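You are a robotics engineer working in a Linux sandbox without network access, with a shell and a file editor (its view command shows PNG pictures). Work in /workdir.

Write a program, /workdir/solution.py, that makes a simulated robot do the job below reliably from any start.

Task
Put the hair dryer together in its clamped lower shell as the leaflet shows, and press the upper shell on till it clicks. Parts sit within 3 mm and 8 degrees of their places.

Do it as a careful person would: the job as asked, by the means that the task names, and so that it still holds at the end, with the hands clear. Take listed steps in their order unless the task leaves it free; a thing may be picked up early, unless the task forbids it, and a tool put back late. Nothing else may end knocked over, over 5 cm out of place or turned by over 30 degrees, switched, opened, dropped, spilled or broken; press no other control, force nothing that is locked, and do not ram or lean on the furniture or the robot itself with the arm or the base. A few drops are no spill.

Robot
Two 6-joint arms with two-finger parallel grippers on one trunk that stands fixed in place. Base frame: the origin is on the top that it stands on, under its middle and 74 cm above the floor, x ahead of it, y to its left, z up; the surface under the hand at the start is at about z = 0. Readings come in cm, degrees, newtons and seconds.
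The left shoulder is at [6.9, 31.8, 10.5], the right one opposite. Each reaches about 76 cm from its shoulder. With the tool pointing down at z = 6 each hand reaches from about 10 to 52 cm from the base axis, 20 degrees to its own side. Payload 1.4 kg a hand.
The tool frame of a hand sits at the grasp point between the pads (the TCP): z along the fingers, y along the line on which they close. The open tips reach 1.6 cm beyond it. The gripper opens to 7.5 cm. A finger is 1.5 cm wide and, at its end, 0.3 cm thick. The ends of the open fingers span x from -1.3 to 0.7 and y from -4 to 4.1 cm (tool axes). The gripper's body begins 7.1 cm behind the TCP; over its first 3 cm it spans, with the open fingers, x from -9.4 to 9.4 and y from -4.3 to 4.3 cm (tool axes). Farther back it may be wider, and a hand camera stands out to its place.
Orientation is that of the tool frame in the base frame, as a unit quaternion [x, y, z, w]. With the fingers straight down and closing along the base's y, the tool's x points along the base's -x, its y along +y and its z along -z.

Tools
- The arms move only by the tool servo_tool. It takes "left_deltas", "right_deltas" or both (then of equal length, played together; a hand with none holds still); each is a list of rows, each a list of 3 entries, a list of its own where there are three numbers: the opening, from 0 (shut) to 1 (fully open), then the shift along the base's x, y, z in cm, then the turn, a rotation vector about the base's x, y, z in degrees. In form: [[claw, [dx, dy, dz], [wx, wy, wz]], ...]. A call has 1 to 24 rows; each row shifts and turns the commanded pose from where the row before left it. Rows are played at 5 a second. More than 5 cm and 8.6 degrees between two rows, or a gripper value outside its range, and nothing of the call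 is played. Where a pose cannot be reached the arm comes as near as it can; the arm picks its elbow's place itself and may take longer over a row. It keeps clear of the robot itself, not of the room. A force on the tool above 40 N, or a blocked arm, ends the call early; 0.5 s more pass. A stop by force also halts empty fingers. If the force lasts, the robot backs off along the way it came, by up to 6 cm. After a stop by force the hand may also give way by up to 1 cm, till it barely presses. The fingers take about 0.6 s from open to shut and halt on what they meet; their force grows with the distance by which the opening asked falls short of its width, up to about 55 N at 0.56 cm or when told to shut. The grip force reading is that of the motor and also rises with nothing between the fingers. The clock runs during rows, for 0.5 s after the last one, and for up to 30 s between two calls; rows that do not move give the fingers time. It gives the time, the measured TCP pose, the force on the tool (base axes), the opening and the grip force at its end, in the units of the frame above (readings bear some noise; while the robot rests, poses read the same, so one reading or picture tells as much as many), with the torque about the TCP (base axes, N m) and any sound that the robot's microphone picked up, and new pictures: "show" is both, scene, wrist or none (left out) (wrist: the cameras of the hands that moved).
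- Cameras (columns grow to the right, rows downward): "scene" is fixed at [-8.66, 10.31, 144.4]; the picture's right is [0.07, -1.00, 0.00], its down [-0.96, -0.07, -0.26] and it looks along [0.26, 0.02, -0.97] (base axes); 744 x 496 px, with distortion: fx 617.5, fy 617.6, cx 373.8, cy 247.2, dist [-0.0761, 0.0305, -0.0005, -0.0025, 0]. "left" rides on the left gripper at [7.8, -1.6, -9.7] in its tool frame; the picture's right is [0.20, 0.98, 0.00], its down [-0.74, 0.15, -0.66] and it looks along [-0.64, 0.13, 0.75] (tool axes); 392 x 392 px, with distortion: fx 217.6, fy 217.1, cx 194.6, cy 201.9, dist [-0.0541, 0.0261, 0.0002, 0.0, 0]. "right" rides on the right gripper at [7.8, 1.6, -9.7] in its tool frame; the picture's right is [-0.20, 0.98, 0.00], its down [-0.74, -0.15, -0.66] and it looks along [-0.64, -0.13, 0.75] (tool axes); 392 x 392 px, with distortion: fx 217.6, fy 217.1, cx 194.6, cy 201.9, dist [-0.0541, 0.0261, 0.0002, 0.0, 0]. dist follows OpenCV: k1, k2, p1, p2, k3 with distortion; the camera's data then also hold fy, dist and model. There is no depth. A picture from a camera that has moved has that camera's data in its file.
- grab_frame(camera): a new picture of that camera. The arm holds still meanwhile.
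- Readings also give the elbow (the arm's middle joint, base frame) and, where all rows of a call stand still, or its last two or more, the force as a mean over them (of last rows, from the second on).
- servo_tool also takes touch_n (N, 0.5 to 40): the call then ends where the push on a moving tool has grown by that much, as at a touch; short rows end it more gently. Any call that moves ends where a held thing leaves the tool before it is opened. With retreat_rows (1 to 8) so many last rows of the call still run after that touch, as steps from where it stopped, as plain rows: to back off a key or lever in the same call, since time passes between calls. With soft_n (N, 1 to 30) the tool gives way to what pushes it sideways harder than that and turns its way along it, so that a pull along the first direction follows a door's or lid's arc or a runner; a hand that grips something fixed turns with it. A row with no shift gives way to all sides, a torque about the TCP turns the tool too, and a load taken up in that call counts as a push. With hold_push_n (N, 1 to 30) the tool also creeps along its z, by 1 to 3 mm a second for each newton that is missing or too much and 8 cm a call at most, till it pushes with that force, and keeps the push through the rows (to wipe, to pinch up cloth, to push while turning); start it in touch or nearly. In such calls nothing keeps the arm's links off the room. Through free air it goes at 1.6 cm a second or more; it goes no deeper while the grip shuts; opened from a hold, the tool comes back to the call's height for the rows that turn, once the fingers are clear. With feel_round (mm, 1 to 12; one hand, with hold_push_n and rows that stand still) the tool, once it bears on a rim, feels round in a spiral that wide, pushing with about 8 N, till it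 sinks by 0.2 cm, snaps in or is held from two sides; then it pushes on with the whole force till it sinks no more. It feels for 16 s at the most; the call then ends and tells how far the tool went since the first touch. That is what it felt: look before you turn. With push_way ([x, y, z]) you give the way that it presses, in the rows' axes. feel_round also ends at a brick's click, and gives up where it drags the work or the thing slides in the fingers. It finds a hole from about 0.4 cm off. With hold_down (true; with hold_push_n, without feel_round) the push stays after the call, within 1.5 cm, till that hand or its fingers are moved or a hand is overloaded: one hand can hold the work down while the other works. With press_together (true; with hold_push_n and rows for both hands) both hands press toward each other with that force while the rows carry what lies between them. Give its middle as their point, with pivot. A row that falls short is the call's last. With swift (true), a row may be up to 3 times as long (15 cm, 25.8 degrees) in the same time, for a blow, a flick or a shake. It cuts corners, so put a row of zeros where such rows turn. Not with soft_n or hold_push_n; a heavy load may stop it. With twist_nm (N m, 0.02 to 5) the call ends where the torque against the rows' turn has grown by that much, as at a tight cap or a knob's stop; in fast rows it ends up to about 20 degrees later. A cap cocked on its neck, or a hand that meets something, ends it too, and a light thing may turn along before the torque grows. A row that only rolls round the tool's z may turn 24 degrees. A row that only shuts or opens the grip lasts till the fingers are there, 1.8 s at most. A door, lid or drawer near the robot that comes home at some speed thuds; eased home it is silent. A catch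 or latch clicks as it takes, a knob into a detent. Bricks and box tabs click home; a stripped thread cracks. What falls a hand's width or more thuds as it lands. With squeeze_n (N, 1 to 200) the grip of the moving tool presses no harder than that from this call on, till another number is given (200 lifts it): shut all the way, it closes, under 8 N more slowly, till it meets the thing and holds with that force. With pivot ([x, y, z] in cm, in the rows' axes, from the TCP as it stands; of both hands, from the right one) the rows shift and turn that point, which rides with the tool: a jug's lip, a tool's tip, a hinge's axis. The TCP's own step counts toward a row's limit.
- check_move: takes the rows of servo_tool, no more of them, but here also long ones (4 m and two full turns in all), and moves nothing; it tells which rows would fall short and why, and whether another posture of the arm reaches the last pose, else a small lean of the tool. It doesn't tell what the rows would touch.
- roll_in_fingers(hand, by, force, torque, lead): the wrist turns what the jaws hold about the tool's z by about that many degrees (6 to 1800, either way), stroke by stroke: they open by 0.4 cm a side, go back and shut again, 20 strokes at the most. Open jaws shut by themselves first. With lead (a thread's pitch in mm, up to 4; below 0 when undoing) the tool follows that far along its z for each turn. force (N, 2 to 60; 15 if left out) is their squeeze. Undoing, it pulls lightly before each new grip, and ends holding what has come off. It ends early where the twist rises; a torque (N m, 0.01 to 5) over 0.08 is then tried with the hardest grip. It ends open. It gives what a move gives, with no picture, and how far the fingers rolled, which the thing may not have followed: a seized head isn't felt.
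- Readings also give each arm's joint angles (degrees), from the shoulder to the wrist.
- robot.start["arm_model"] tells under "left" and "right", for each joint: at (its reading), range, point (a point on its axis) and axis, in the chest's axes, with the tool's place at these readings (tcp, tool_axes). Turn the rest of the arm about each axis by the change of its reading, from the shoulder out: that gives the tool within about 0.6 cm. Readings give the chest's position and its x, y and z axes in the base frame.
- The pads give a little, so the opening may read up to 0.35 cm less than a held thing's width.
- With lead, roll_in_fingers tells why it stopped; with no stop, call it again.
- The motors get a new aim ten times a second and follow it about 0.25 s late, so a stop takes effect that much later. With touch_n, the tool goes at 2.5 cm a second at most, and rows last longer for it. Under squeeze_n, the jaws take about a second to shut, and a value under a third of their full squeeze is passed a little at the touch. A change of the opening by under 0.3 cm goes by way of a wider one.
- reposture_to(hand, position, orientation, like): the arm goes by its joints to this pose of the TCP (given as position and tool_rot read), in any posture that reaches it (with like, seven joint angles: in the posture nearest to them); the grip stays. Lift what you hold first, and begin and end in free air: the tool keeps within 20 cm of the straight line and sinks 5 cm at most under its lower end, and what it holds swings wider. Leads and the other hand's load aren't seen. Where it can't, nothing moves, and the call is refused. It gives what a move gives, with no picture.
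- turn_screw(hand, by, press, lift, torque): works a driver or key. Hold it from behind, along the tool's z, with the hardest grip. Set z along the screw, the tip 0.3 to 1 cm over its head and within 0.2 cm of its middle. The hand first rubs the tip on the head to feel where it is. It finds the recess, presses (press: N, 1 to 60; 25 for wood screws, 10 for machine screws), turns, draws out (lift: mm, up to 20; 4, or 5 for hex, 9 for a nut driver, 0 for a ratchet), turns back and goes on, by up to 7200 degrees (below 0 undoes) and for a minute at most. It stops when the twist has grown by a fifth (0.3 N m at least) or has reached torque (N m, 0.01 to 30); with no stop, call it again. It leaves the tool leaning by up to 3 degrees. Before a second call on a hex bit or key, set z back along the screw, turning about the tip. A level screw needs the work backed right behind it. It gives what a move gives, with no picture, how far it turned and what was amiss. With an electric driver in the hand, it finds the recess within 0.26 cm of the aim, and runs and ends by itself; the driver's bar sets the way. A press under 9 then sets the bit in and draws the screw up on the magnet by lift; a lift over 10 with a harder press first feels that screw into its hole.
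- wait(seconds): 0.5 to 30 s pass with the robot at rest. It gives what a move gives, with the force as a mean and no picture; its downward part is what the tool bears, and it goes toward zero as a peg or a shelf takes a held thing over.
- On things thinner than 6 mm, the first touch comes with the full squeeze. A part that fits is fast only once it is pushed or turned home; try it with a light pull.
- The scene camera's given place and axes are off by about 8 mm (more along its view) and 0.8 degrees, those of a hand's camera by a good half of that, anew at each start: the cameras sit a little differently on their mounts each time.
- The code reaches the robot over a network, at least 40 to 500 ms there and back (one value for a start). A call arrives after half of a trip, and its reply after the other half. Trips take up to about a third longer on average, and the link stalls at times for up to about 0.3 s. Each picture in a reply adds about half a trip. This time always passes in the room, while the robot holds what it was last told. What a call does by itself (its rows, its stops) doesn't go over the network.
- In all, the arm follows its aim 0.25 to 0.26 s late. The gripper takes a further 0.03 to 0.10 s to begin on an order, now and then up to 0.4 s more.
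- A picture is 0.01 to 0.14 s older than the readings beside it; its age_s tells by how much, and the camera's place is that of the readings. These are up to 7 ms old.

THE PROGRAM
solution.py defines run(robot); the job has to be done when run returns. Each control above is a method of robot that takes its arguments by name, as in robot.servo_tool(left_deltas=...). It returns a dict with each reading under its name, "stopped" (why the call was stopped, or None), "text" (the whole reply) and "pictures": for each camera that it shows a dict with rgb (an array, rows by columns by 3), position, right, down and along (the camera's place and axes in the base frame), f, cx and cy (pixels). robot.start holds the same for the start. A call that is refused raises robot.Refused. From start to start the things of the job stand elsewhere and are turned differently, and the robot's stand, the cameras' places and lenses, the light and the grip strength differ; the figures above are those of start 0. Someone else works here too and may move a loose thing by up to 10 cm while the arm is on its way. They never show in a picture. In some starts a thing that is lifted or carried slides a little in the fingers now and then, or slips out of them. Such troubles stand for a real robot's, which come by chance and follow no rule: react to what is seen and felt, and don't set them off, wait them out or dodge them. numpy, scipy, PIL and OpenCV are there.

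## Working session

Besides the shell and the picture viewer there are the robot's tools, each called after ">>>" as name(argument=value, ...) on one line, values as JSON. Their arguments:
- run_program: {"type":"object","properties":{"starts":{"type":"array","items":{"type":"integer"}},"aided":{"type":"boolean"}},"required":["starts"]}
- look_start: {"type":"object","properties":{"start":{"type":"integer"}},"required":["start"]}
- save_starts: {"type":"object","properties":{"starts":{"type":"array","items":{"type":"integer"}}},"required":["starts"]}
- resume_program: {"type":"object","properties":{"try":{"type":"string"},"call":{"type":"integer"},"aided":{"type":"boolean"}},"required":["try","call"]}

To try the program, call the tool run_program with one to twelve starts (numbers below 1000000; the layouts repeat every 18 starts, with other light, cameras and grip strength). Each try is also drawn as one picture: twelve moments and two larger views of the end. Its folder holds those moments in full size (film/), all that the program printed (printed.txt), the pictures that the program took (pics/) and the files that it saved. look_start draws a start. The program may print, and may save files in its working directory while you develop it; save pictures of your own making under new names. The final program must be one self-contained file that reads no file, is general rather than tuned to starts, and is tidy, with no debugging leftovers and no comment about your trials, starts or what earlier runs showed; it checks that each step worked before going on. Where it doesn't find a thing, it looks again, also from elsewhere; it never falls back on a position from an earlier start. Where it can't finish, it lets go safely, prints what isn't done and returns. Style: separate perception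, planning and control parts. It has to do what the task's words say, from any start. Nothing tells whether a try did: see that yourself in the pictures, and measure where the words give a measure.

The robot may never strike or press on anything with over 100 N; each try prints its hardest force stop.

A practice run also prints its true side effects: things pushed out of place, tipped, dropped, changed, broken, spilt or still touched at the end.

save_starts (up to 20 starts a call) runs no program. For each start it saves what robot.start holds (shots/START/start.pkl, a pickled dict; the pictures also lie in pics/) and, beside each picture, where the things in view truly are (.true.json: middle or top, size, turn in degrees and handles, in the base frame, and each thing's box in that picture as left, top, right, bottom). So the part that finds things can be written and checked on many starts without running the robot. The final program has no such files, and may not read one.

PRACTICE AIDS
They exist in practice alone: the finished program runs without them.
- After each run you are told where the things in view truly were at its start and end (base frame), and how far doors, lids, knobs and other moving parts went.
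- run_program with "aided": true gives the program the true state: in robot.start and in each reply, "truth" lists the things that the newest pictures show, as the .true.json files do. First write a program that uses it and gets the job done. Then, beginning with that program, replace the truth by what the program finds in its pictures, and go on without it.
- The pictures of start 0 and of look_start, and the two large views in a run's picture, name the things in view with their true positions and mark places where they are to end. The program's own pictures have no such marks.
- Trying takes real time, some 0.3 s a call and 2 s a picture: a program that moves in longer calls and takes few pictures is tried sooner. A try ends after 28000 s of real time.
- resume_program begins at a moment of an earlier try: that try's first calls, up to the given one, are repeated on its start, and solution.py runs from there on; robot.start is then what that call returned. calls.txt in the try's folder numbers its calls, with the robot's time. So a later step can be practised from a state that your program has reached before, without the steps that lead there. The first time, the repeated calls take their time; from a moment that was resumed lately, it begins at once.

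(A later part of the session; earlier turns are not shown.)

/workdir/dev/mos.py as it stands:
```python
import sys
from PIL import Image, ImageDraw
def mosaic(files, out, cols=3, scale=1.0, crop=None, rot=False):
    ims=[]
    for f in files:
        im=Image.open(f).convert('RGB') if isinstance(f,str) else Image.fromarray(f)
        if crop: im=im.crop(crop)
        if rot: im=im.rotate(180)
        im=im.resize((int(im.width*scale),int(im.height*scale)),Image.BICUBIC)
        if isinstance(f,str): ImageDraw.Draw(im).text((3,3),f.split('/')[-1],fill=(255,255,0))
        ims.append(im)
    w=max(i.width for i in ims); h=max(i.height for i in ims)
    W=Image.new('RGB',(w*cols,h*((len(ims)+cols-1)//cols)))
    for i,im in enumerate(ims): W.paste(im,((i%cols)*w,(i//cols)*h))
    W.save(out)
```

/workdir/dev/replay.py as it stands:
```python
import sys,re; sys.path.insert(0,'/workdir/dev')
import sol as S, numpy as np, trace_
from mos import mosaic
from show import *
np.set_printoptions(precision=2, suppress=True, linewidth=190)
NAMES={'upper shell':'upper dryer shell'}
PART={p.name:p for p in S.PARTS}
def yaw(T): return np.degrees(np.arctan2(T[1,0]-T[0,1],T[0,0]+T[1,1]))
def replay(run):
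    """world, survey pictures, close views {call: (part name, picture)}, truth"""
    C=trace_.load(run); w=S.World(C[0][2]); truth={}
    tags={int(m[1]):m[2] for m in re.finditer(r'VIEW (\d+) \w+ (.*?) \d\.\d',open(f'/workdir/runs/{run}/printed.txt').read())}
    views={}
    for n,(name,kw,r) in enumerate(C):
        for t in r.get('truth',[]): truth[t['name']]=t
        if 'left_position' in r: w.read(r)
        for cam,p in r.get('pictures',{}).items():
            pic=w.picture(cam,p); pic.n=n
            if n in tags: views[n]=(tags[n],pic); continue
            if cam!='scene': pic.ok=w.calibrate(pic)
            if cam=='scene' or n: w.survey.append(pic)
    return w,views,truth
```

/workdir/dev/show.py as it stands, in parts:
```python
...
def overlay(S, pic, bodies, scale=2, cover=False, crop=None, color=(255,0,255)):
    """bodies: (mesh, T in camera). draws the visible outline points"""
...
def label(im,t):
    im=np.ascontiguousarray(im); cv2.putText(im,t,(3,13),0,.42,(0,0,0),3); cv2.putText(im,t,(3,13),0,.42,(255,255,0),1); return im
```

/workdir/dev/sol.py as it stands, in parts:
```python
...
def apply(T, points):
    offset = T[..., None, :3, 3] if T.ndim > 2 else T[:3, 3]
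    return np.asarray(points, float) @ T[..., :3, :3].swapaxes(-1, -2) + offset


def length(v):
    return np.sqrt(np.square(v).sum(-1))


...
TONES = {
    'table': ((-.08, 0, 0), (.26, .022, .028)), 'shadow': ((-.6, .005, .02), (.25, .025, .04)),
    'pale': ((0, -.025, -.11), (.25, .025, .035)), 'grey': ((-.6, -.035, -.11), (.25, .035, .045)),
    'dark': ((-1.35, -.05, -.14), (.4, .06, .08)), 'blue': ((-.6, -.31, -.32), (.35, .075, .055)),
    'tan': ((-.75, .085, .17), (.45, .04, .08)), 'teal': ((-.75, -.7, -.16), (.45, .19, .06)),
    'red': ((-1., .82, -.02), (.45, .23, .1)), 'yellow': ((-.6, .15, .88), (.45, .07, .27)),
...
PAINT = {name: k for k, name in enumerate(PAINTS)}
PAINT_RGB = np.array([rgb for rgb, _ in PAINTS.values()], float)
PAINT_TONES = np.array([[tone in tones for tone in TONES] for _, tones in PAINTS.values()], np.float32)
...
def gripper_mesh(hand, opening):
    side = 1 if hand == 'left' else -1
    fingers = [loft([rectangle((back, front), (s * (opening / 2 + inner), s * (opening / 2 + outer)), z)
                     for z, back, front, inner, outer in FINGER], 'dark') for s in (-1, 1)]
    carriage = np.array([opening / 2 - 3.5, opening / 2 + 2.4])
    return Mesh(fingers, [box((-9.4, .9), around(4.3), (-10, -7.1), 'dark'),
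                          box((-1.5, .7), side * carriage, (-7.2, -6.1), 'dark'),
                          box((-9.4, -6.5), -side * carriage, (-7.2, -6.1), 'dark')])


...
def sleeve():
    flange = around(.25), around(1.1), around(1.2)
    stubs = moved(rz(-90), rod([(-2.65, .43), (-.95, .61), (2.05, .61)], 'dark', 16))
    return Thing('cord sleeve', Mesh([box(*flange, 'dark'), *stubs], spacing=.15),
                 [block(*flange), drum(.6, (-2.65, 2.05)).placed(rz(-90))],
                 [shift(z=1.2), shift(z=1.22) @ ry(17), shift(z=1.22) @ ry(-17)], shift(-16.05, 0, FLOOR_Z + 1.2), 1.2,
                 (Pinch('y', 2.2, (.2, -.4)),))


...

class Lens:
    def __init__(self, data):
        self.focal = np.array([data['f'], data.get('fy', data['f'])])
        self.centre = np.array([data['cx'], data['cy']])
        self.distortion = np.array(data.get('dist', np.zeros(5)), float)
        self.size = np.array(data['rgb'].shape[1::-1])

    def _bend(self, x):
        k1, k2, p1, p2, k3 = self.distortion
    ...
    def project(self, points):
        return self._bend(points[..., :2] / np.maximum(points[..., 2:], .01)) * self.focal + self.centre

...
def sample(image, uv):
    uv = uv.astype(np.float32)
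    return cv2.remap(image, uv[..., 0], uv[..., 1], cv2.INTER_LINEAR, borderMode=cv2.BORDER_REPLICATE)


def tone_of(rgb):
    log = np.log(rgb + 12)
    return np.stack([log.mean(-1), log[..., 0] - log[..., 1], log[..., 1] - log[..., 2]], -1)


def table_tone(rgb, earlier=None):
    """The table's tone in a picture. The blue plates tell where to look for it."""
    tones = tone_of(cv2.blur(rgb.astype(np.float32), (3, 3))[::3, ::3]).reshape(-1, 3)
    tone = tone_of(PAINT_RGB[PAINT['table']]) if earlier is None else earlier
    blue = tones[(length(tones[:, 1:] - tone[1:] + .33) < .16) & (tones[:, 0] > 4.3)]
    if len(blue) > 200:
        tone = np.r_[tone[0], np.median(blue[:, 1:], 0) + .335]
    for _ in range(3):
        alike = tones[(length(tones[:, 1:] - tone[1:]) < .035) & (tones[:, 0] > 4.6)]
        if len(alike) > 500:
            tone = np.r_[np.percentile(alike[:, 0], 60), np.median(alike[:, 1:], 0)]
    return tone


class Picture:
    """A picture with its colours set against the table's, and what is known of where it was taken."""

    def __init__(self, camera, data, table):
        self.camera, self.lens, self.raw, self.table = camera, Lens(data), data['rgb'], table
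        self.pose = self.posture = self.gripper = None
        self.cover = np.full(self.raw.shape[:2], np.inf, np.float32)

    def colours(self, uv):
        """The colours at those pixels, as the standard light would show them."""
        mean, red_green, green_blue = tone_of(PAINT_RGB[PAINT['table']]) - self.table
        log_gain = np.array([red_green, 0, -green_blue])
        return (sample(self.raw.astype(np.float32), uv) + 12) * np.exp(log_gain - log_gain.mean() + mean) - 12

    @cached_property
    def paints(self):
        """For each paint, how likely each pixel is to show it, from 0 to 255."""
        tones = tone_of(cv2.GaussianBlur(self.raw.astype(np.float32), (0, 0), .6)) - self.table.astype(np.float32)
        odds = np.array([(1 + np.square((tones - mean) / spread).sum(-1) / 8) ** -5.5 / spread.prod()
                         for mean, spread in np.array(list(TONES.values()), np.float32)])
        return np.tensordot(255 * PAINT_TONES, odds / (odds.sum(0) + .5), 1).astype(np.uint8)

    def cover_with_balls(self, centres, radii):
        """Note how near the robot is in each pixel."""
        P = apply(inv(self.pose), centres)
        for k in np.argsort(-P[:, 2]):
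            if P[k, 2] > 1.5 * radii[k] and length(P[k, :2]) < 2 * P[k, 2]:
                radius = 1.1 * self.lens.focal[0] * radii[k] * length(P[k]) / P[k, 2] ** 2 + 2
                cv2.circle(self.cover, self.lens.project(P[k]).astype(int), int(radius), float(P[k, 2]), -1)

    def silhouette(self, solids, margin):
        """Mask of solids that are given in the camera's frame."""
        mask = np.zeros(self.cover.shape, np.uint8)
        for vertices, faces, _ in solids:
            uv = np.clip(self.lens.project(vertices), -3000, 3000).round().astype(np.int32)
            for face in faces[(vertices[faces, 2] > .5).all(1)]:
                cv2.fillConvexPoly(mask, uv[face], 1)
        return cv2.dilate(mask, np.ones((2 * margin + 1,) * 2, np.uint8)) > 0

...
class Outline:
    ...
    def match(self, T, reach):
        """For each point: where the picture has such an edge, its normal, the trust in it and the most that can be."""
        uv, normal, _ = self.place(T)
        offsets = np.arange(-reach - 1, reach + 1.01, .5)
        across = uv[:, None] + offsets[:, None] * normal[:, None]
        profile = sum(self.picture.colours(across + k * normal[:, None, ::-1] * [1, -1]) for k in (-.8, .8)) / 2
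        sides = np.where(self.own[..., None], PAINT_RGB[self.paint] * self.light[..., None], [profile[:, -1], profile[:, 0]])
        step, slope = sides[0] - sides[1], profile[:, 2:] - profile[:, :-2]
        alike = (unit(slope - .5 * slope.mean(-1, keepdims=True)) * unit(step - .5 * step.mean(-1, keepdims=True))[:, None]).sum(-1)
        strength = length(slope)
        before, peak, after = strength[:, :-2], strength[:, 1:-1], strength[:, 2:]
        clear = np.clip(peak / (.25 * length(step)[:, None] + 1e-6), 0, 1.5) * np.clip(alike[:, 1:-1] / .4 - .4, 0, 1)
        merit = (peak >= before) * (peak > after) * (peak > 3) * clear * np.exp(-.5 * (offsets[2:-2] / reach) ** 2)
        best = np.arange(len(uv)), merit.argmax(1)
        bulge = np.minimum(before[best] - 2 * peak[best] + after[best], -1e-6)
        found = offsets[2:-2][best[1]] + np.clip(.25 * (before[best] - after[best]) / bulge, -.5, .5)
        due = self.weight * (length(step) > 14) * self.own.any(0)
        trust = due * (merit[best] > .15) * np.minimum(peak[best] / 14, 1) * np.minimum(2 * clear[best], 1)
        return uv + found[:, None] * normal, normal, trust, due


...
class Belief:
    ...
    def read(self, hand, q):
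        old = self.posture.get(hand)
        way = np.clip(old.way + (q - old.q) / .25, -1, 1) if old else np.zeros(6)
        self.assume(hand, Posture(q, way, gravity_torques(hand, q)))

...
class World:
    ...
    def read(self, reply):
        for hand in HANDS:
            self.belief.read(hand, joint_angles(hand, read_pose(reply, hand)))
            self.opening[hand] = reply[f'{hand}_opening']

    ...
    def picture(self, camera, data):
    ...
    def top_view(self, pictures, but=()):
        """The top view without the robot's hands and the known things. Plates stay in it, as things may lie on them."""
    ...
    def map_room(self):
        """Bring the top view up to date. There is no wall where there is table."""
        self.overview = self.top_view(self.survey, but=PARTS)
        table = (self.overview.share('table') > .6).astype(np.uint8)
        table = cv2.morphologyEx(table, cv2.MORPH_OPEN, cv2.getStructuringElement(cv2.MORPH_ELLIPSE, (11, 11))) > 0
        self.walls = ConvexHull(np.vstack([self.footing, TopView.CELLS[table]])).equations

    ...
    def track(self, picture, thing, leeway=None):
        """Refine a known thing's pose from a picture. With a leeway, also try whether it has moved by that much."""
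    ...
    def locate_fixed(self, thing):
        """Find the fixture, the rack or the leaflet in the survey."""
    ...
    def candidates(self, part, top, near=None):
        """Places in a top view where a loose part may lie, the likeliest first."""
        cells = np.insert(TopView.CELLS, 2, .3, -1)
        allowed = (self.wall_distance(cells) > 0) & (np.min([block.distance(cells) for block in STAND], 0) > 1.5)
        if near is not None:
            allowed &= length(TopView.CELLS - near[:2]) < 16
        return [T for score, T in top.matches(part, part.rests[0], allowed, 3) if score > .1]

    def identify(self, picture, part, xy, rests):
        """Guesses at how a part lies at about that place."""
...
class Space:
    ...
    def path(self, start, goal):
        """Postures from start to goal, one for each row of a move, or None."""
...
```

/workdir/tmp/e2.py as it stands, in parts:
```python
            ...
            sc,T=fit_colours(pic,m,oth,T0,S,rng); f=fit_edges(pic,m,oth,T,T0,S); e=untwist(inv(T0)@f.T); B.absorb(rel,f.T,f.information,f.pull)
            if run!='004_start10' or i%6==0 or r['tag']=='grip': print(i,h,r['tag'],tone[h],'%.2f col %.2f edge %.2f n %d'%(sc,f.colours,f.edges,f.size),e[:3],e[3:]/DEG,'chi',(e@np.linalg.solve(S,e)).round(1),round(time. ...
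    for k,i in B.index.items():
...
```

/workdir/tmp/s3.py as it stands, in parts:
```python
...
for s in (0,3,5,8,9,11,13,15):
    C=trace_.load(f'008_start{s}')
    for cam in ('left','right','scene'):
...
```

View /workdir/tmp/a.png

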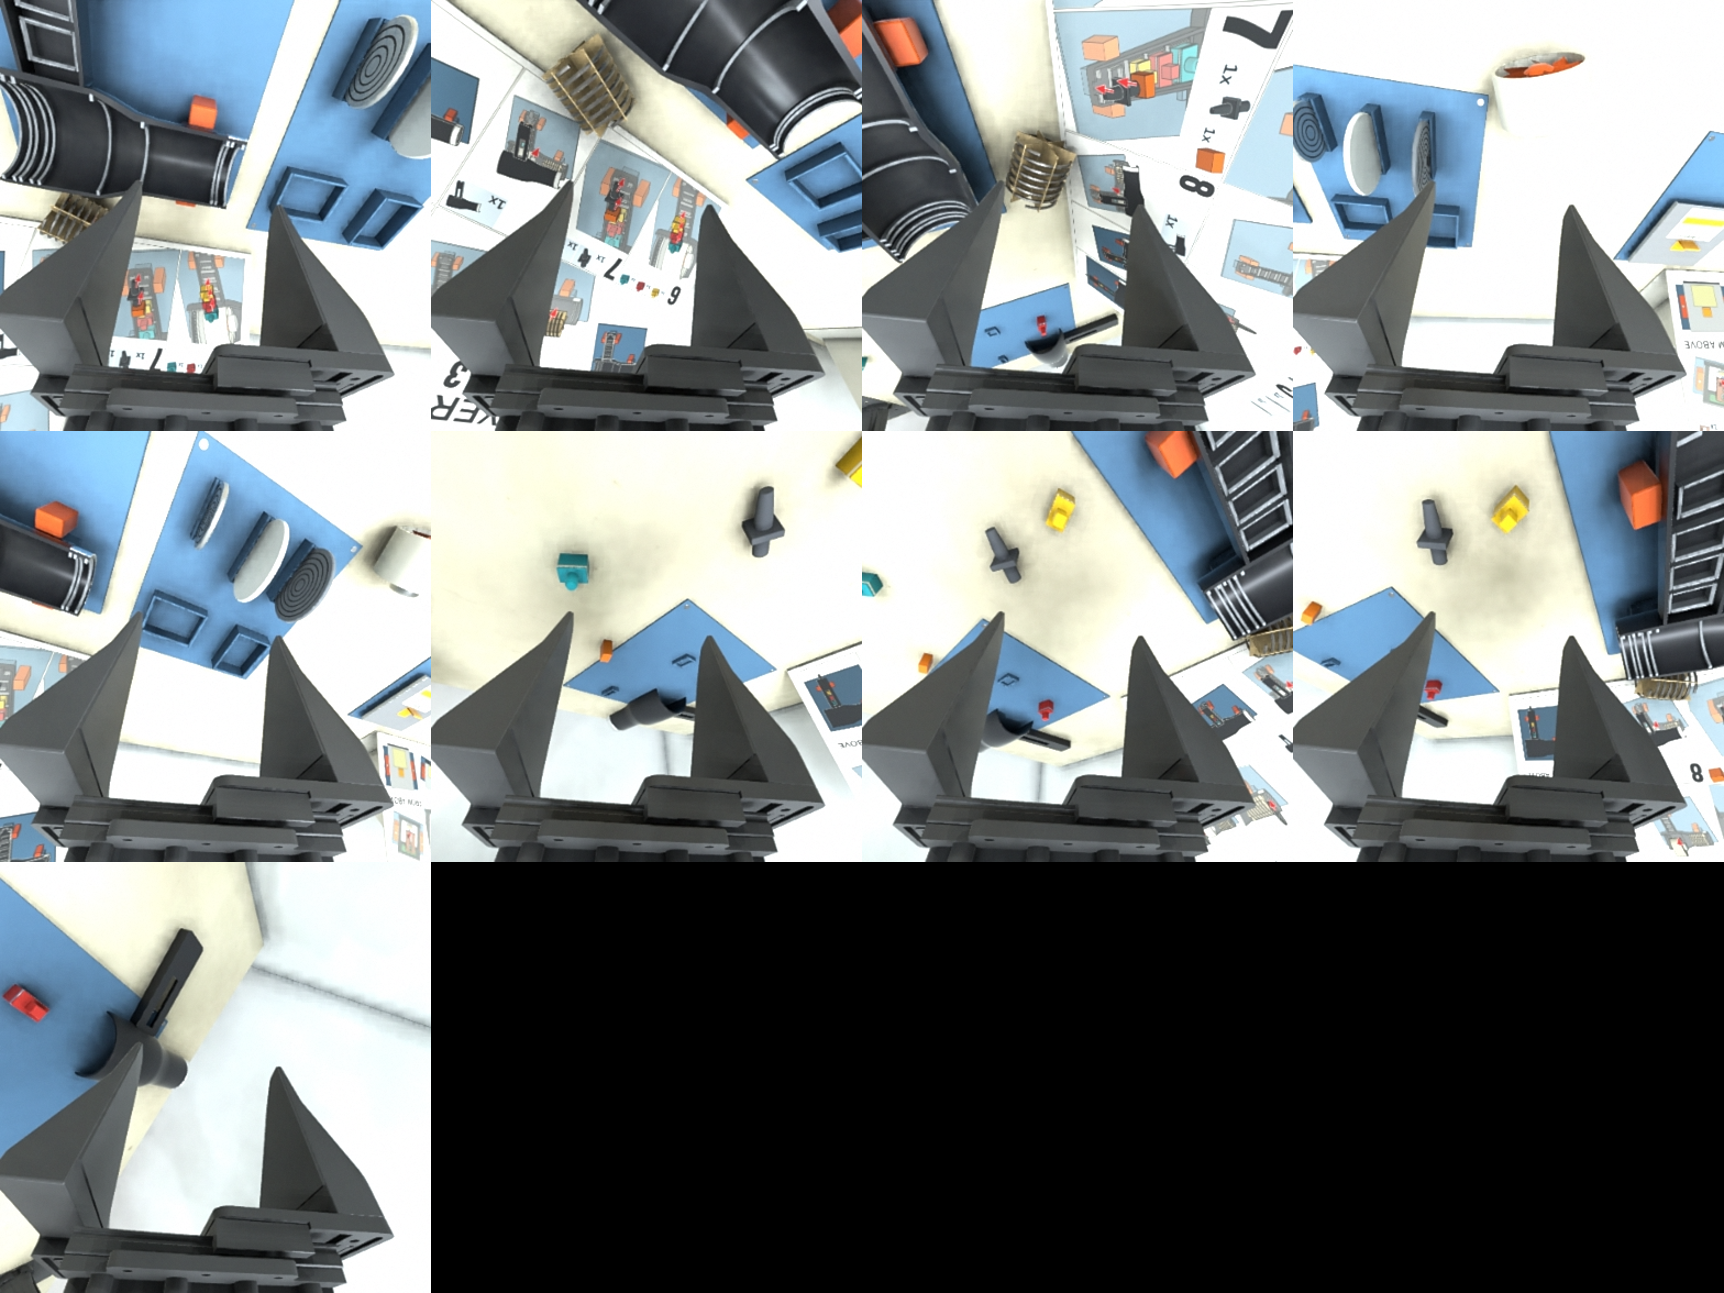

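```bash
cd /workdir && python - <<'E'
p='/workdir/src/30_vision.py'; s=open(p).read()
old=s[s.index('def table_tone('):s.index('class Picture:')]
new='''def colour_of(tone):
    log = tone[..., 1:2] * [1, 0, 0] - tone[..., 2:] * [0, 0, 1]
    return np.exp(log - log.mean(-1, keepdims=True) + tone[..., :1]) - 12


def table_tone(rgb, earlier=None):
    """The table's tone in a picture. The blue plates tell where to look for it, and what it is where it is glaring."""
    colours = cv2.blur(rgb.astype(np.float32), (3, 3))[::3, ::3].reshape(-1, 3)
    glaring = colours.max(1) > GLARE
    tones = tone_of(colours[~glaring])
    tone = tone_of(PAINT_RGB[PAINT['table']]) if earlier is None else earlier
    blue = tones[(length(tones[:, 1:] - tone[1:] + .33) < .16) & (tones[:, 0] > 4.3)]
    if len(blue) > 200:
        tone = np.r_[np.percentile(blue[:, 0], 60) + .5, np.median(blue[:, 1:], 0) + .335]
    for _ in range(3):
        alike = tones[(length(tones[:, 1:] - tone[1:]) < .035) & (tones[:, 0] > 4.6)]
        if len(alike) > 500:
            tone = np.r_[tone[0] if glaring.sum() > len(alike) / 2 else np.percentile(alike[:, 0], 60), np.median(alike[:, 1:], 0)]
    return tone


'''
s=s.replace(old,new)
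s=s.replace("class Lens:","GLARE = 250     # from here on a colour is cut off\n\n\nclass Lens:",1)
old=s[s.index('    def colours(self, uv):'):s.index('    def cover_with_balls')]
new='''    @cached_property
    def palette(self):
        """The colour of each paint in full light."""
        return colour_of(tone_of(PAINT_RGB) - tone_of(PAINT_RGB[PAINT['table']]) + self.table)

    @cached_property
    def paints(self):
        """For each paint, how likely each pixel is to show it, from 0 to 255."""
        tones, odds = tone_of(cv2.GaussianBlur(self.raw.astype(np.float32), (0, 0), .6)), []
        for mean, spread in np.array(list(TONES.values())):
            lit = mean + self.table + np.outer([-.8, 0, .8], [spread[0], 0, 0])
            spread = (spread * [.75, 1, 1]).astype(np.float32)
            odds.append(sum((1 + np.square((tones - tone) / spread).sum(-1) / 8) ** -5.5 / (3 * spread.prod())
                            for tone in tone_of(np.minimum(colour_of(lit), 255)).astype(np.float32)))
        return np.tensordot(255 * PAINT_TONES, odds / (np.sum(odds, 0) + .5), 1).astype(np.uint8)

'''
s=s.replace(old,new)
s=s.replace('''        profile = sum(self.picture.colours(across + k * normal[:, None, ::-1] * [1, -1]) for k in (-.8, .8)) / 2
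        sides = np.where(self.own[..., None], PAINT_RGB[self.paint] * self.light[..., None], [profile[:, -1], profile[:, 0]])
        step, slope = sides[0] - sides[1], profile[:, 2:] - profile[:, :-2]
''','''        rgb, gain = self.picture.raw.astype(np.float32), np.exp(5.25 - min(self.picture.table[0], 5.4))
        profile = sum(sample(rgb, across + k * normal[:, None, ::-1] * [1, -1]) for k in (-.8, .8)) / 2
        painted = np.minimum(self.picture.palette[self.paint] * self.light[..., None], 255)
        sides = np.where(self.own[..., None], painted, [profile[:, -1], profile[:, 0]])
        step, slope = gain * (sides[0] - sides[1]), gain * (profile[:, 2:] - profile[:, :-2])
''')
s=s.replace('''    """A picture with its colours set against the table's, and what is known of where it was taken."""''','''    """A picture, the table's tone in it, and what is known of where it was taken."""''')
open(p,'w').write(s)
E
cat src/*.py > dev/sol.py
cat > tmp/s4.py <<'E'
import sys,time; sys.path.insert(0,'dev')
from replay import *
want=sys.argv[1].split(','); ims=[]
for s in sys.argv[2:]:
    w,views,truth=replay(f'008_start{s}'); w.locate_fixed(S.LOWER_SHELL)
    for p in w.survey: w.track(p,S.LOWER_SHELL)
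    w.map_room()
    for n,(name,pic) in views.items():
        if not any(x in name for x in want): continue
        part=PART[name]; t=truth[NAMES.get(name,name)]; t0=time.time()
        c=w.candidates(part,w.top_view([pic]),np.array(t['centre']))
        if not c: print(s,n,name,'no candidate'); ims.append(label(cv2.resize(pic.raw,(240,240)),f'{s} {n}')); continue
        xy=S.apply(c[0],part.mesh.middle)[:2]; t1=time.time()
        g=w.identify(pic,part,xy,part.rests[:1])
        if not g: print(s,n,name,'no fit'); continue
        q,T,f=g[0]; per=180 if part.reversible else 360
        dy=lambda T:(yaw(T)-t['yaw']-90+per/2)%per-per/2
        print(s,n,pic.camera,name,'err',S.apply(T,part.mesh.middle)-t['centre'],'col %.2f edge %.2f n %d'%(f.colours,f.edges,f.size),' '.join('%.0f:%.2f'%(dy(T),q) for q,T,_ in g),'%.1f+%.1fs'%(t1-t0,time.time()-t1))
        P=S.apply(f.T,part.mesh.middle); r=pic.lens.focal[0]*part.mesh.radius/P[2]*1.25; sc=int(np.ceil(130/r))
        ims.append(label(cv2.resize(overlay(S,pic,[(part.mesh,f.T)],sc,crop=(pic.lens.project(P),r)),(240,240),interpolation=cv2.INTER_AREA),f'{s} {n}'))
mosaic(ims,'tmp/a.png',cols=8)
E
rm -f tmp/a.png; python tmp/s4.py switch,button,capac,sleeve 0 3 5 11 15
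```

```text
0 35 right cool-air button err [ 0.54 -0.37 -0.06] col 0.93 edge 0.70 n 59 -0:0.81 -1:0.81 -15:0.65 -60:0.53 43:0.51 0.4+0.2s
0 37 right cool-air button err [ 0.5  -0.9  -0.17] col 0.95 edge 0.86 n 58 -1:0.90 -0:0.90 -2:0.88 51:0.58 60:0.56 0.4+0.2s
0 40 left heat switch err [ 0.65 -0.54 -0.12] col 0.85 edge 0.67 n 66 1:0.76 -1:0.76 3:0.76 -47:0.51 58:0.48 0.3+0.1s
0 43 right heat switch err [1.   0.63 0.06] col 0.79 edge 0.75 n 60 0:0.77 2:0.77 -2:0.75 -42:0.54 -81:0.52 0.4+0.3s
0 45 right speed switch err [ 1.23 -0.05  0.06] col 0.94 edge 0.78 n 72 0:0.86 1:0.83 2:0.83 -64:0.47 89:0.39 0.4+0.2s
0 48 left capacitor err [ 1.21 -0.92 -0.31] col 0.83 edge 1.00 n 40 -1:0.92 -2:0.91 53:0.52 71:0.45 -42:0.41 0.3+0.1s
0 51 right cord sleeve err [ 0.55 -0.6   0.13] col 0.36 edge 0.94 n 69 -0:0.65 -1:0.65 180:0.52 179:0.52 -180:0.51 0.3+0.3s
3 35 right cool-air button err [ 1.47  0.87 -0.  ] col 0.84 edge 0.80 n 63 -0:0.82 -1:0.82 -2:0.81 -62:0.53 83:0.41 0.4+0.2s
3 38 left cool-air button err [ 0.64 -0.03 -0.02] col 0.96 edge 0.89 n 66 1:0.92 -1:0.91 -12:0.75 61:0.66 -48:0.64 0.4+0.3s
3 41 right heat switch err [ 0.68 -1.07  0.29] col 0.86 edge 0.68 n 76 3:0.77 1:0.76 0:0.74 64:0.54 -29:0.53 0.4+0.1s
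3 43 right heat switch err [ 0.85 -0.5   0.17] col 0.83 edge 0.67 n 54 1:0.75 2:0.73 4:0.73 -54:0.46 -77:0.44 0.3+0.1s
3 45 right speed switch err [ 1.16  0.39 -0.26] col 0.88 edge 0.79 n 66 3:0.84 2:0.83 -1:0.79 -32:0.46 67:0.44 0.3+0.1s
3 47 right capacitor err [ 0.94  0.38 -0.5 ] col 0.80 edge 0.97 n 42 2:0.88 1:0.88 -55:0.50 26:0.50 -44:0.47 0.3+0.2s
3 49 right cord sleeve err [ 4.23 11.63 -0.13] col 0.54 edge 0.19 n 63 165:0.37 -24:0.36 70:0.33 67:0.32 -109:0.31 0.3+0.2s
5 33 left cool-air button err [-0.34  0.14 -0.07] col 0.91 edge 0.80 n 61 -1:0.85 -1:0.82 -7:0.77 71:0.39 47:0.39 0.4+0.2s
5 36 right cool-air button err [-0.65  0.42 -0.32] col 0.92 edge 0.89 n 63 -1:0.91 -0:0.91 -2:0.91 45:0.57 -41:0.52 0.4+0.3s
5 38 right heat switch err [-0.76 -0.38 -0.01] col 0.82 edge 0.65 n 53 -2:0.73 -2:0.73 -7:0.66 15:0.52 86:0.48 0.4+0.2s
5 40 right heat switch err [-0.9  -0.39 -0.06] col 0.87 edge 0.50 n 64 6:0.69 0:0.68 62:0.58 33:0.54 -20:0.53 0.3+0.2s
5 43 left speed switch err [-0.08 -0.28 -0.12] col 0.88 edge 0.84 n 73 0:0.86 2:0.85 1:0.84 -55:0.54 60:0.52 0.4+0.2s
5 45 left capacitor err [-0.07  0.09 -0.07] col 0.62 edge 0.92 n 43 -0:0.77 0:0.76 1:0.75 -47:0.40 -80:0.39 0.3+0.2s
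5 48 right cord sleeve err [15.54 -3.71  0.16] col 0.33 edge 0.40 n 34 42:0.37 141:0.35 157:0.33 -34:0.33 -13:0.29 0.3+0.3s
11 35 right cool-air button err [ 1.39  0.39 -0.69] col 0.94 edge 0.70 n 63 5:0.82 4:0.81 2:0.79 60:0.57 67:0.57 0.3+0.2s
11 38 left cool-air button err [-1.38 -0.52 -0.05] col 0.96 edge 0.79 n 60 1:0.88 2:0.87 22:0.66 -60:0.63 -28:0.60 0.4+0.2s
11 40 left heat switch err [-1.38 -0.5  -0.  ] col 0.87 edge 0.78 n 72 -0:0.82 1:0.81 -3:0.78 59:0.53 -59:0.52 0.3+0.1s
11 43 right heat switch err [ 0.99  0.3  -0.49] col 0.83 edge 0.56 n 66 4:0.69 3:0.68 -19:0.53 -65:0.48 39:0.43 0.3+0.2s
11 46 left speed switch err [-1.14 -0.09 -0.18] col 0.89 edge 0.83 n 76 1:0.86 1:0.86 21:0.60 70:0.49 -72:0.45 0.3+0.2s
11 49 right capacitor err [ 0.98  0.43 -0.49] col 0.73 edge 0.95 n 42 4:0.84 3:0.83 5:0.83 88:0.51 -43:0.42 0.3+0.2s
11 51 right cord sleeve err [ 1.02  0.54 -0.35] col 0.46 edge 0.92 n 68 3:0.69 3:0.68 -176:0.52 -178:0.50 -103:0.32 0.3+0.4s
15 34 right cool-air button err [ 0.3  -0.22 -0.27] col 0.85 edge 0.70 n 59 2:0.78 1:0.77 -67:0.49 -39:0.46 -89:0.42 0.4+0.2s
15 37 left cool-air button err [-1.3  -0.64  0.12] col 0.93 edge 0.78 n 66 -0:0.86 1:0.85 -8:0.71 -59:0.62 46:0.57 0.4+0.2s
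15 40 right heat switch err [ 0.28  0.26 -0.45] col 0.85 edge 0.82 n 63 -1:0.84 1:0.82 31:0.56 55:0.56 -40:0.46 0.4+0.2s
15 42 right heat switch err [ 0.09 -0.45 -0.33] col 0.86 edge 0.85 n 57 -0:0.85 1:0.84 11:0.73 -54:0.51 -63:0.49 0.4+0.2s
15 45 left speed switch err [-1.28 -0.21 -0.05] col 0.80 edge 0.83 n 65 1:0.81 1:0.81 18:0.48 90:0.45 -85:0.39 0.4+0.2s
15 48 right capacitor err [ 0.11  0.14 -0.59] col 0.76 edge 0.95 n 45 1:0.86 2:0.85 8:0.75 79:0.47 -41:0.45 0.3+0.2s
15 51 left cord sleeve err [-1.29 -0.48 -0.05] col 0.46 edge 0.98 n 73 -0:0.72 -180:0.54 -165:0.33 150:0.22 -32:0.21 0.4+0.3s
```

View /workdir/tmp/a.png

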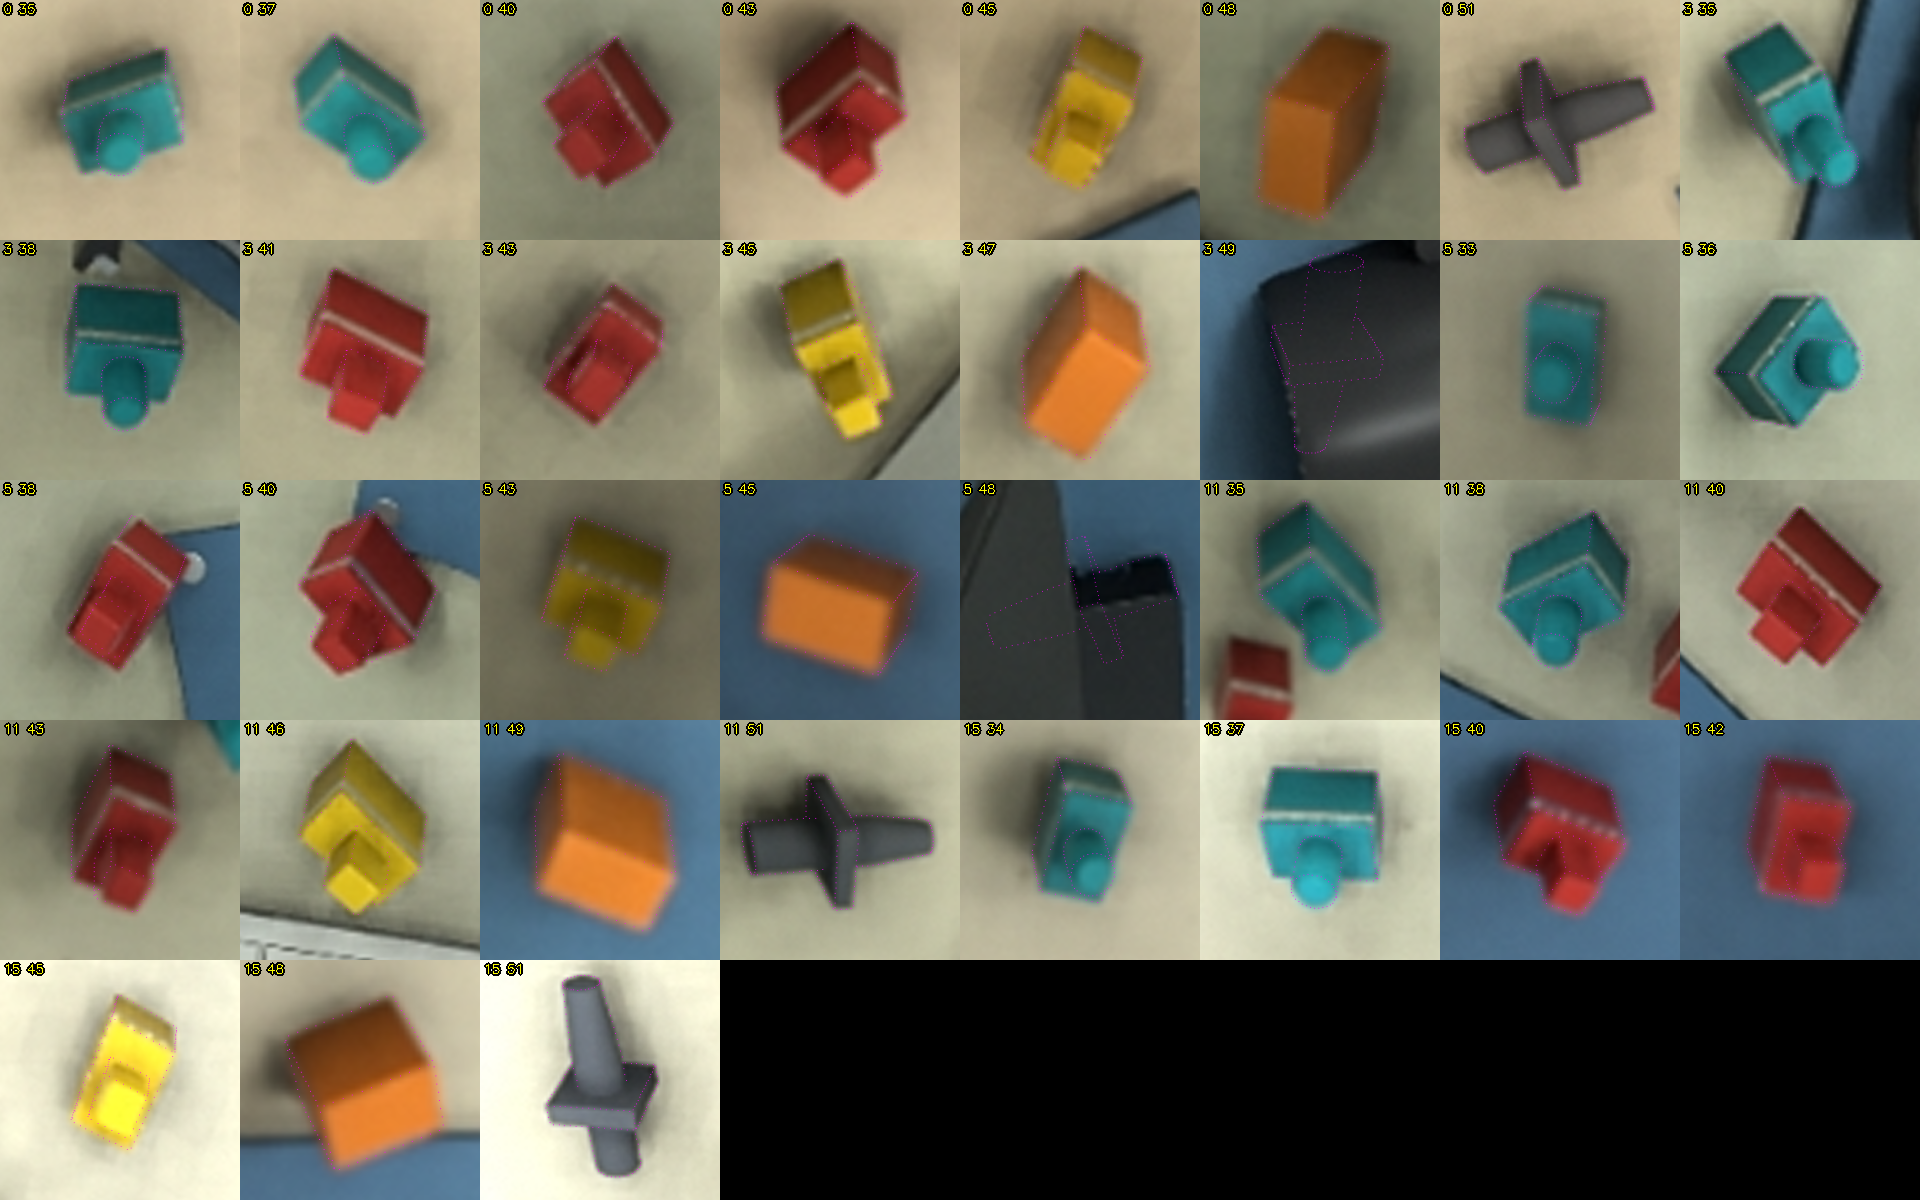

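```bash
cd /workdir && sed -i "s/rod(\[(-2.65, .43), (-.95, .61), (2.05, .61)\], 'dark', 16)/rod([(-2.65, .43), (-.95, .61), (2.05, .61)], 'grey', 16)/; s/box(\*flange, 'dark')/box(*flange, 'grey')/; s/for z, back, front, inner, outer in FINGER\], 'dark')/for z, back, front, inner, outer in FINGER], 'grey')/" src/20_shapes.py && cat src/*.py > dev/sol.py && python - <<'E'
import sys; sys.path.insert(0,'dev')
from replay import *
w,v,t=replay('008_start3')
for k,x in t.items(): print(k,{a:b for a,b in x.items() if a not in('name','box','centre')})
E
rm -f tmp/a.png; python tmp/s4.py heater,fan,upper 0 3 5 8 11 13 15
```

```text
nozzle grille {'size': [0.4, 5.2, 5.2], 'yaw': -90.0, 'tilt': 0, 'foot_top_z': [0.4, 5.6]}
lint filter {'size': [0.4, 7.2, 7.2], 'yaw': -90.0, 'tilt': 0, 'foot_top_z': [0.5, 7.7]}
intake grille {'size': [0.4, 7.2, 7.2], 'yaw': -90.0, 'tilt': 0, 'foot_top_z': [0.5, 7.7]}
heater coil {'size': [5.4, 5.2, 5.2], 'yaw': -152.0, 'tilt': 0, 'foot_top_z': [0.0, 5.2]}
fan motor {'size': [5.4, 7.2, 7.2], 'yaw': -72.0, 'tilt': 0, 'foot_top_z': [0.0, 7.2]}
cool-air button {'size': [2.2, 1.4, 3.1], 'yaw': 32.0, 'tilt': 0, 'foot_top_z': [0.0, 3.1]}
heat switch {'size': [2.2, 1.4, 3.1], 'yaw': 168.0, 'tilt': 0, 'foot_top_z': [0.0, 3.1]}
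speed switch {'size': [2.2, 1.4, 3.1], 'yaw': 51.0, 'tilt': 0, 'foot_top_z': [0.0, 3.1]}
capacitor {'size': [1.8, 1.1, 2.1], 'yaw': -20.0, 'tilt': 0, 'foot_top_z': [0.0, 2.1]}
cord sleeve {'size': [2.2, 4.6, 2.4], 'yaw': -86.0, 'tilt': 0, 'foot_top_z': [0.0, 2.4]}
upper dryer shell {'size': [17.4, 20.5, 3.9], 'yaw': -90.0, 'tilt': 0, 'foot_top_z': [0.3, 4.2]}
leaflet {'size': [42.0, 19.3, 26.5], 'yaw': -91.0, 'tilt': 0, 'foot_top_z': [0.0, 26.5]}
taped drive lid {'size': [13.2, 13.0, 2.3], 'yaw': -90.0, 'tilt': 0, 'foot_top_z': [1.3, 3.6]}
clean sled {'size': [4.2, 2.4, 0.6], 'yaw': -90.0, 'tilt': 0, 'foot_top_z': [1.3, 1.9]}
0 26 left heater coil err [ 0.67 -0.16  0.03] col 0.65 edge 0.43 n 434 178:0.54 180:0.53 -3:0.52 -4:0.51 3:0.50 0.4+0.6s
0 28 left heater coil err [ 0.41 -0.31  0.22] col 0.70 edge 0.59 n 491 0:0.64 1:0.63 -178:0.61 179:0.58 -79:0.40 0.4+0.5s
0 30 left fan motor err [ 0.54 -0.55  0.23] col 0.58 edge 0.88 n 100 -1:0.73 -1:0.73 -1:0.73 179:0.60 -180:0.43 0.5+0.5s
0 53 right upper shell err [ 0.54 -0.57 -0.17] col 0.81 edge 0.77 n 307 -0:0.79 -1:0.76 -5:0.48 85:0.23 -96:0.18 0.6+0.5s
0 55 right upper shell err [ 0.73 -0.77 -0.05] col 0.91 edge 0.80 n 281 -1:0.86 -1:0.86 -1:0.85 -92:0.26 107:0.21 0.6+0.5s
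3 26 left heater coil err [0.51 0.35 0.25] col 0.51 edge 0.58 n 571 -0:0.55 -179:0.49 -89:0.39 159:0.31 96:0.30 0.4+0.5s
3 28 left heater coil err [0.73 0.27 0.11] col 0.69 edge 0.58 n 536 -1:0.63 -1:0.62 179:0.53 180:0.53 94:0.39 0.4+0.5s
3 30 left fan motor err [0.59 0.51 0.15] col 0.51 edge 0.59 n 195 0:0.55 -0:0.55 -171:0.26 -108:0.25 72:0.22 0.5+0.4s
3 51 right upper shell err [ 1.07 -0.03  0.38] col 0.86 edge 0.78 n 317 1:0.82 0:0.82 1:0.82 89:0.22 -96:0.21 0.7+0.6s
3 54 left upper shell err [ 0.92 -0.29  0.17] col 0.86 edge 0.83 n 275 -0:0.84 -0:0.84 1:0.82 -90:0.21 -165:0.18 0.7+0.5s
5 25 left heater coil err [-0.22  0.4   0.19] col 0.63 edge 0.40 n 552 2:0.52 -0:0.51 -178:0.46 -177:0.44 177:0.44 0.4+0.5s
5 27 left heater coil err [-0.12  0.17  0.17] col 0.79 edge 0.47 n 529 -0:0.63 -0:0.62 -180:0.60 180:0.58 180:0.58 0.4+0.6s
5 29 left fan motor err [14.32 -5.03  2.1 ] col 0.50 edge 0.23 n 60 174:0.37 -6:0.34 -7:0.34 175:0.31 148:0.22 0.4+0.4s
5 50 right upper shell err [-0.36  0.06  0.09] col 0.89 edge 0.91 n 277 0:0.90 0:0.90 0:0.88 -108:0.17 62:0.16 0.5+0.4s
5 53 left upper shell err [-0.46 -0.22  0.24] col 0.82 edge 0.77 n 304 -1:0.80 -1:0.78 1:0.76 114:0.21 -167:0.19 0.6+0.5s
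8 26 left heater coil err [ 0.02 -0.05  0.3 ] col 0.57 edge 0.54 n 595 -179:0.55 -180:0.54 -0:0.51 100:0.33 -95:0.32 0.4+0.6s
8 28 left heater coil err [ 0.49  0.47 -0.09] col 0.67 edge 0.42 n 434 5:0.54 6:0.54 3:0.54 -177:0.53 -180:0.52 0.4+0.6s
8 32 right fan motor err [0.64 0.61 1.12] col 0.43 edge 0.72 n 165 2:0.57 7:0.41 -8:0.30 -179:0.24 48:0.17 0.4+0.6s
8 55 right upper shell err [ 1.1  -0.12  0.47] col 0.76 edge 0.77 n 303 0:0.76 -0:0.68 -31:0.22 -158:0.21 109:0.21 0.6+0.6s
8 58 left upper shell err [ 0.46 -0.16 -0.07] col 0.89 edge 0.78 n 254 -0:0.83 -0:0.83 19:0.25 110:0.22 -27:0.21 0.6+0.5s
11 26 left heater coil err [-1.34  0.11  0.1 ] col 0.71 edge 0.38 n 547 0:0.55 -180:0.53 -179:0.52 -178:0.51 89:0.34 0.4+0.6s
11 28 left heater coil err [-1.36  0.06  0.04] col 0.58 edge 0.44 n 512 4:0.51 -1:0.50 -176:0.48 174:0.40 94:0.35 0.4+0.6s
11 30 left fan motor err [ 5.68 17.4   1.21] col 0.40 edge 0.26 n 163 147:0.33 -171:0.32 -142:0.31 -112:0.29 83:0.26 0.5+0.6s
11 53 right upper shell err [ 0.72  0.69 -0.41] col 0.87 edge 0.69 n 281 3:0.78 3:0.75 29:0.18 -31:0.17 -86:0.15 0.6+0.5s
11 56 left upper shell err [-1.19 -0.44  0.53] col 0.79 edge 0.76 n 264 1:0.77 0:0.77 18:0.28 -20:0.24 -106:0.21 0.6+0.4s
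13 25 left heater coil err [-0.78 -0.05  0.49] col 0.57 edge 0.48 n 607 -1:0.52 180:0.52 90:0.36 -87:0.35 -85:0.34 0.4+0.6s
13 28 right heater coil err [-1.07 -0.19  0.02] col 0.62 edge 0.47 n 594 0:0.54 178:0.48 92:0.36 -92:0.35 11:0.35 0.4+0.5s
13 31 left fan motor err [-0.65  0.13  0.45] col 0.53 edge 0.54 n 182 -1:0.53 -0:0.48 -178:0.38 27:0.24 58:0.22 0.4+0.5s
13 56 right upper shell err [-0.89 -0.02  0.02] col 0.86 edge 0.88 n 287 -1:0.87 -1:0.87 -1:0.83 -93:0.18 61:0.16 0.6+0.4s
13 59 left upper shell err [-0.45 -0.12  1.04] col 0.77 edge 0.74 n 316 -1:0.75 -1:0.74 -5:0.53 101:0.28 170:0.25 0.5+0.4s
15 25 left heater coil err [10.62 -2.95 -0.07] col 0.47 edge 0.21 n 479 55:0.34 -132:0.34 41:0.33 -122:0.33 -163:0.28 0.4+0.5s
15 27 left heater coil err [-1.51 -0.21 -0.04] col 0.56 edge 0.51 n 559 1:0.53 2:0.53 -179:0.47 161:0.35 -94:0.33 0.4+0.6s
15 29 left fan motor err [  5.74 -13.42   0.03] col 0.35 edge 0.26 n 191 155:0.30 81:0.27 136:0.27 31:0.22 35:0.21 0.4+0.6s
15 54 right upper shell err [ 0.04  0.08 -0.73] col 0.88 edge 0.78 n 253 2:0.83 1:0.83 -5:0.45 85:0.25 -42:0.18 0.6+0.5s
15 58 left upper shell err [-1.72 -0.82 -0.78] col 0.82 edge 0.79 n 287 0:0.80 0:0.79 -9:0.32 -97:0.25 28:0.23 0.6+0.4s
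```

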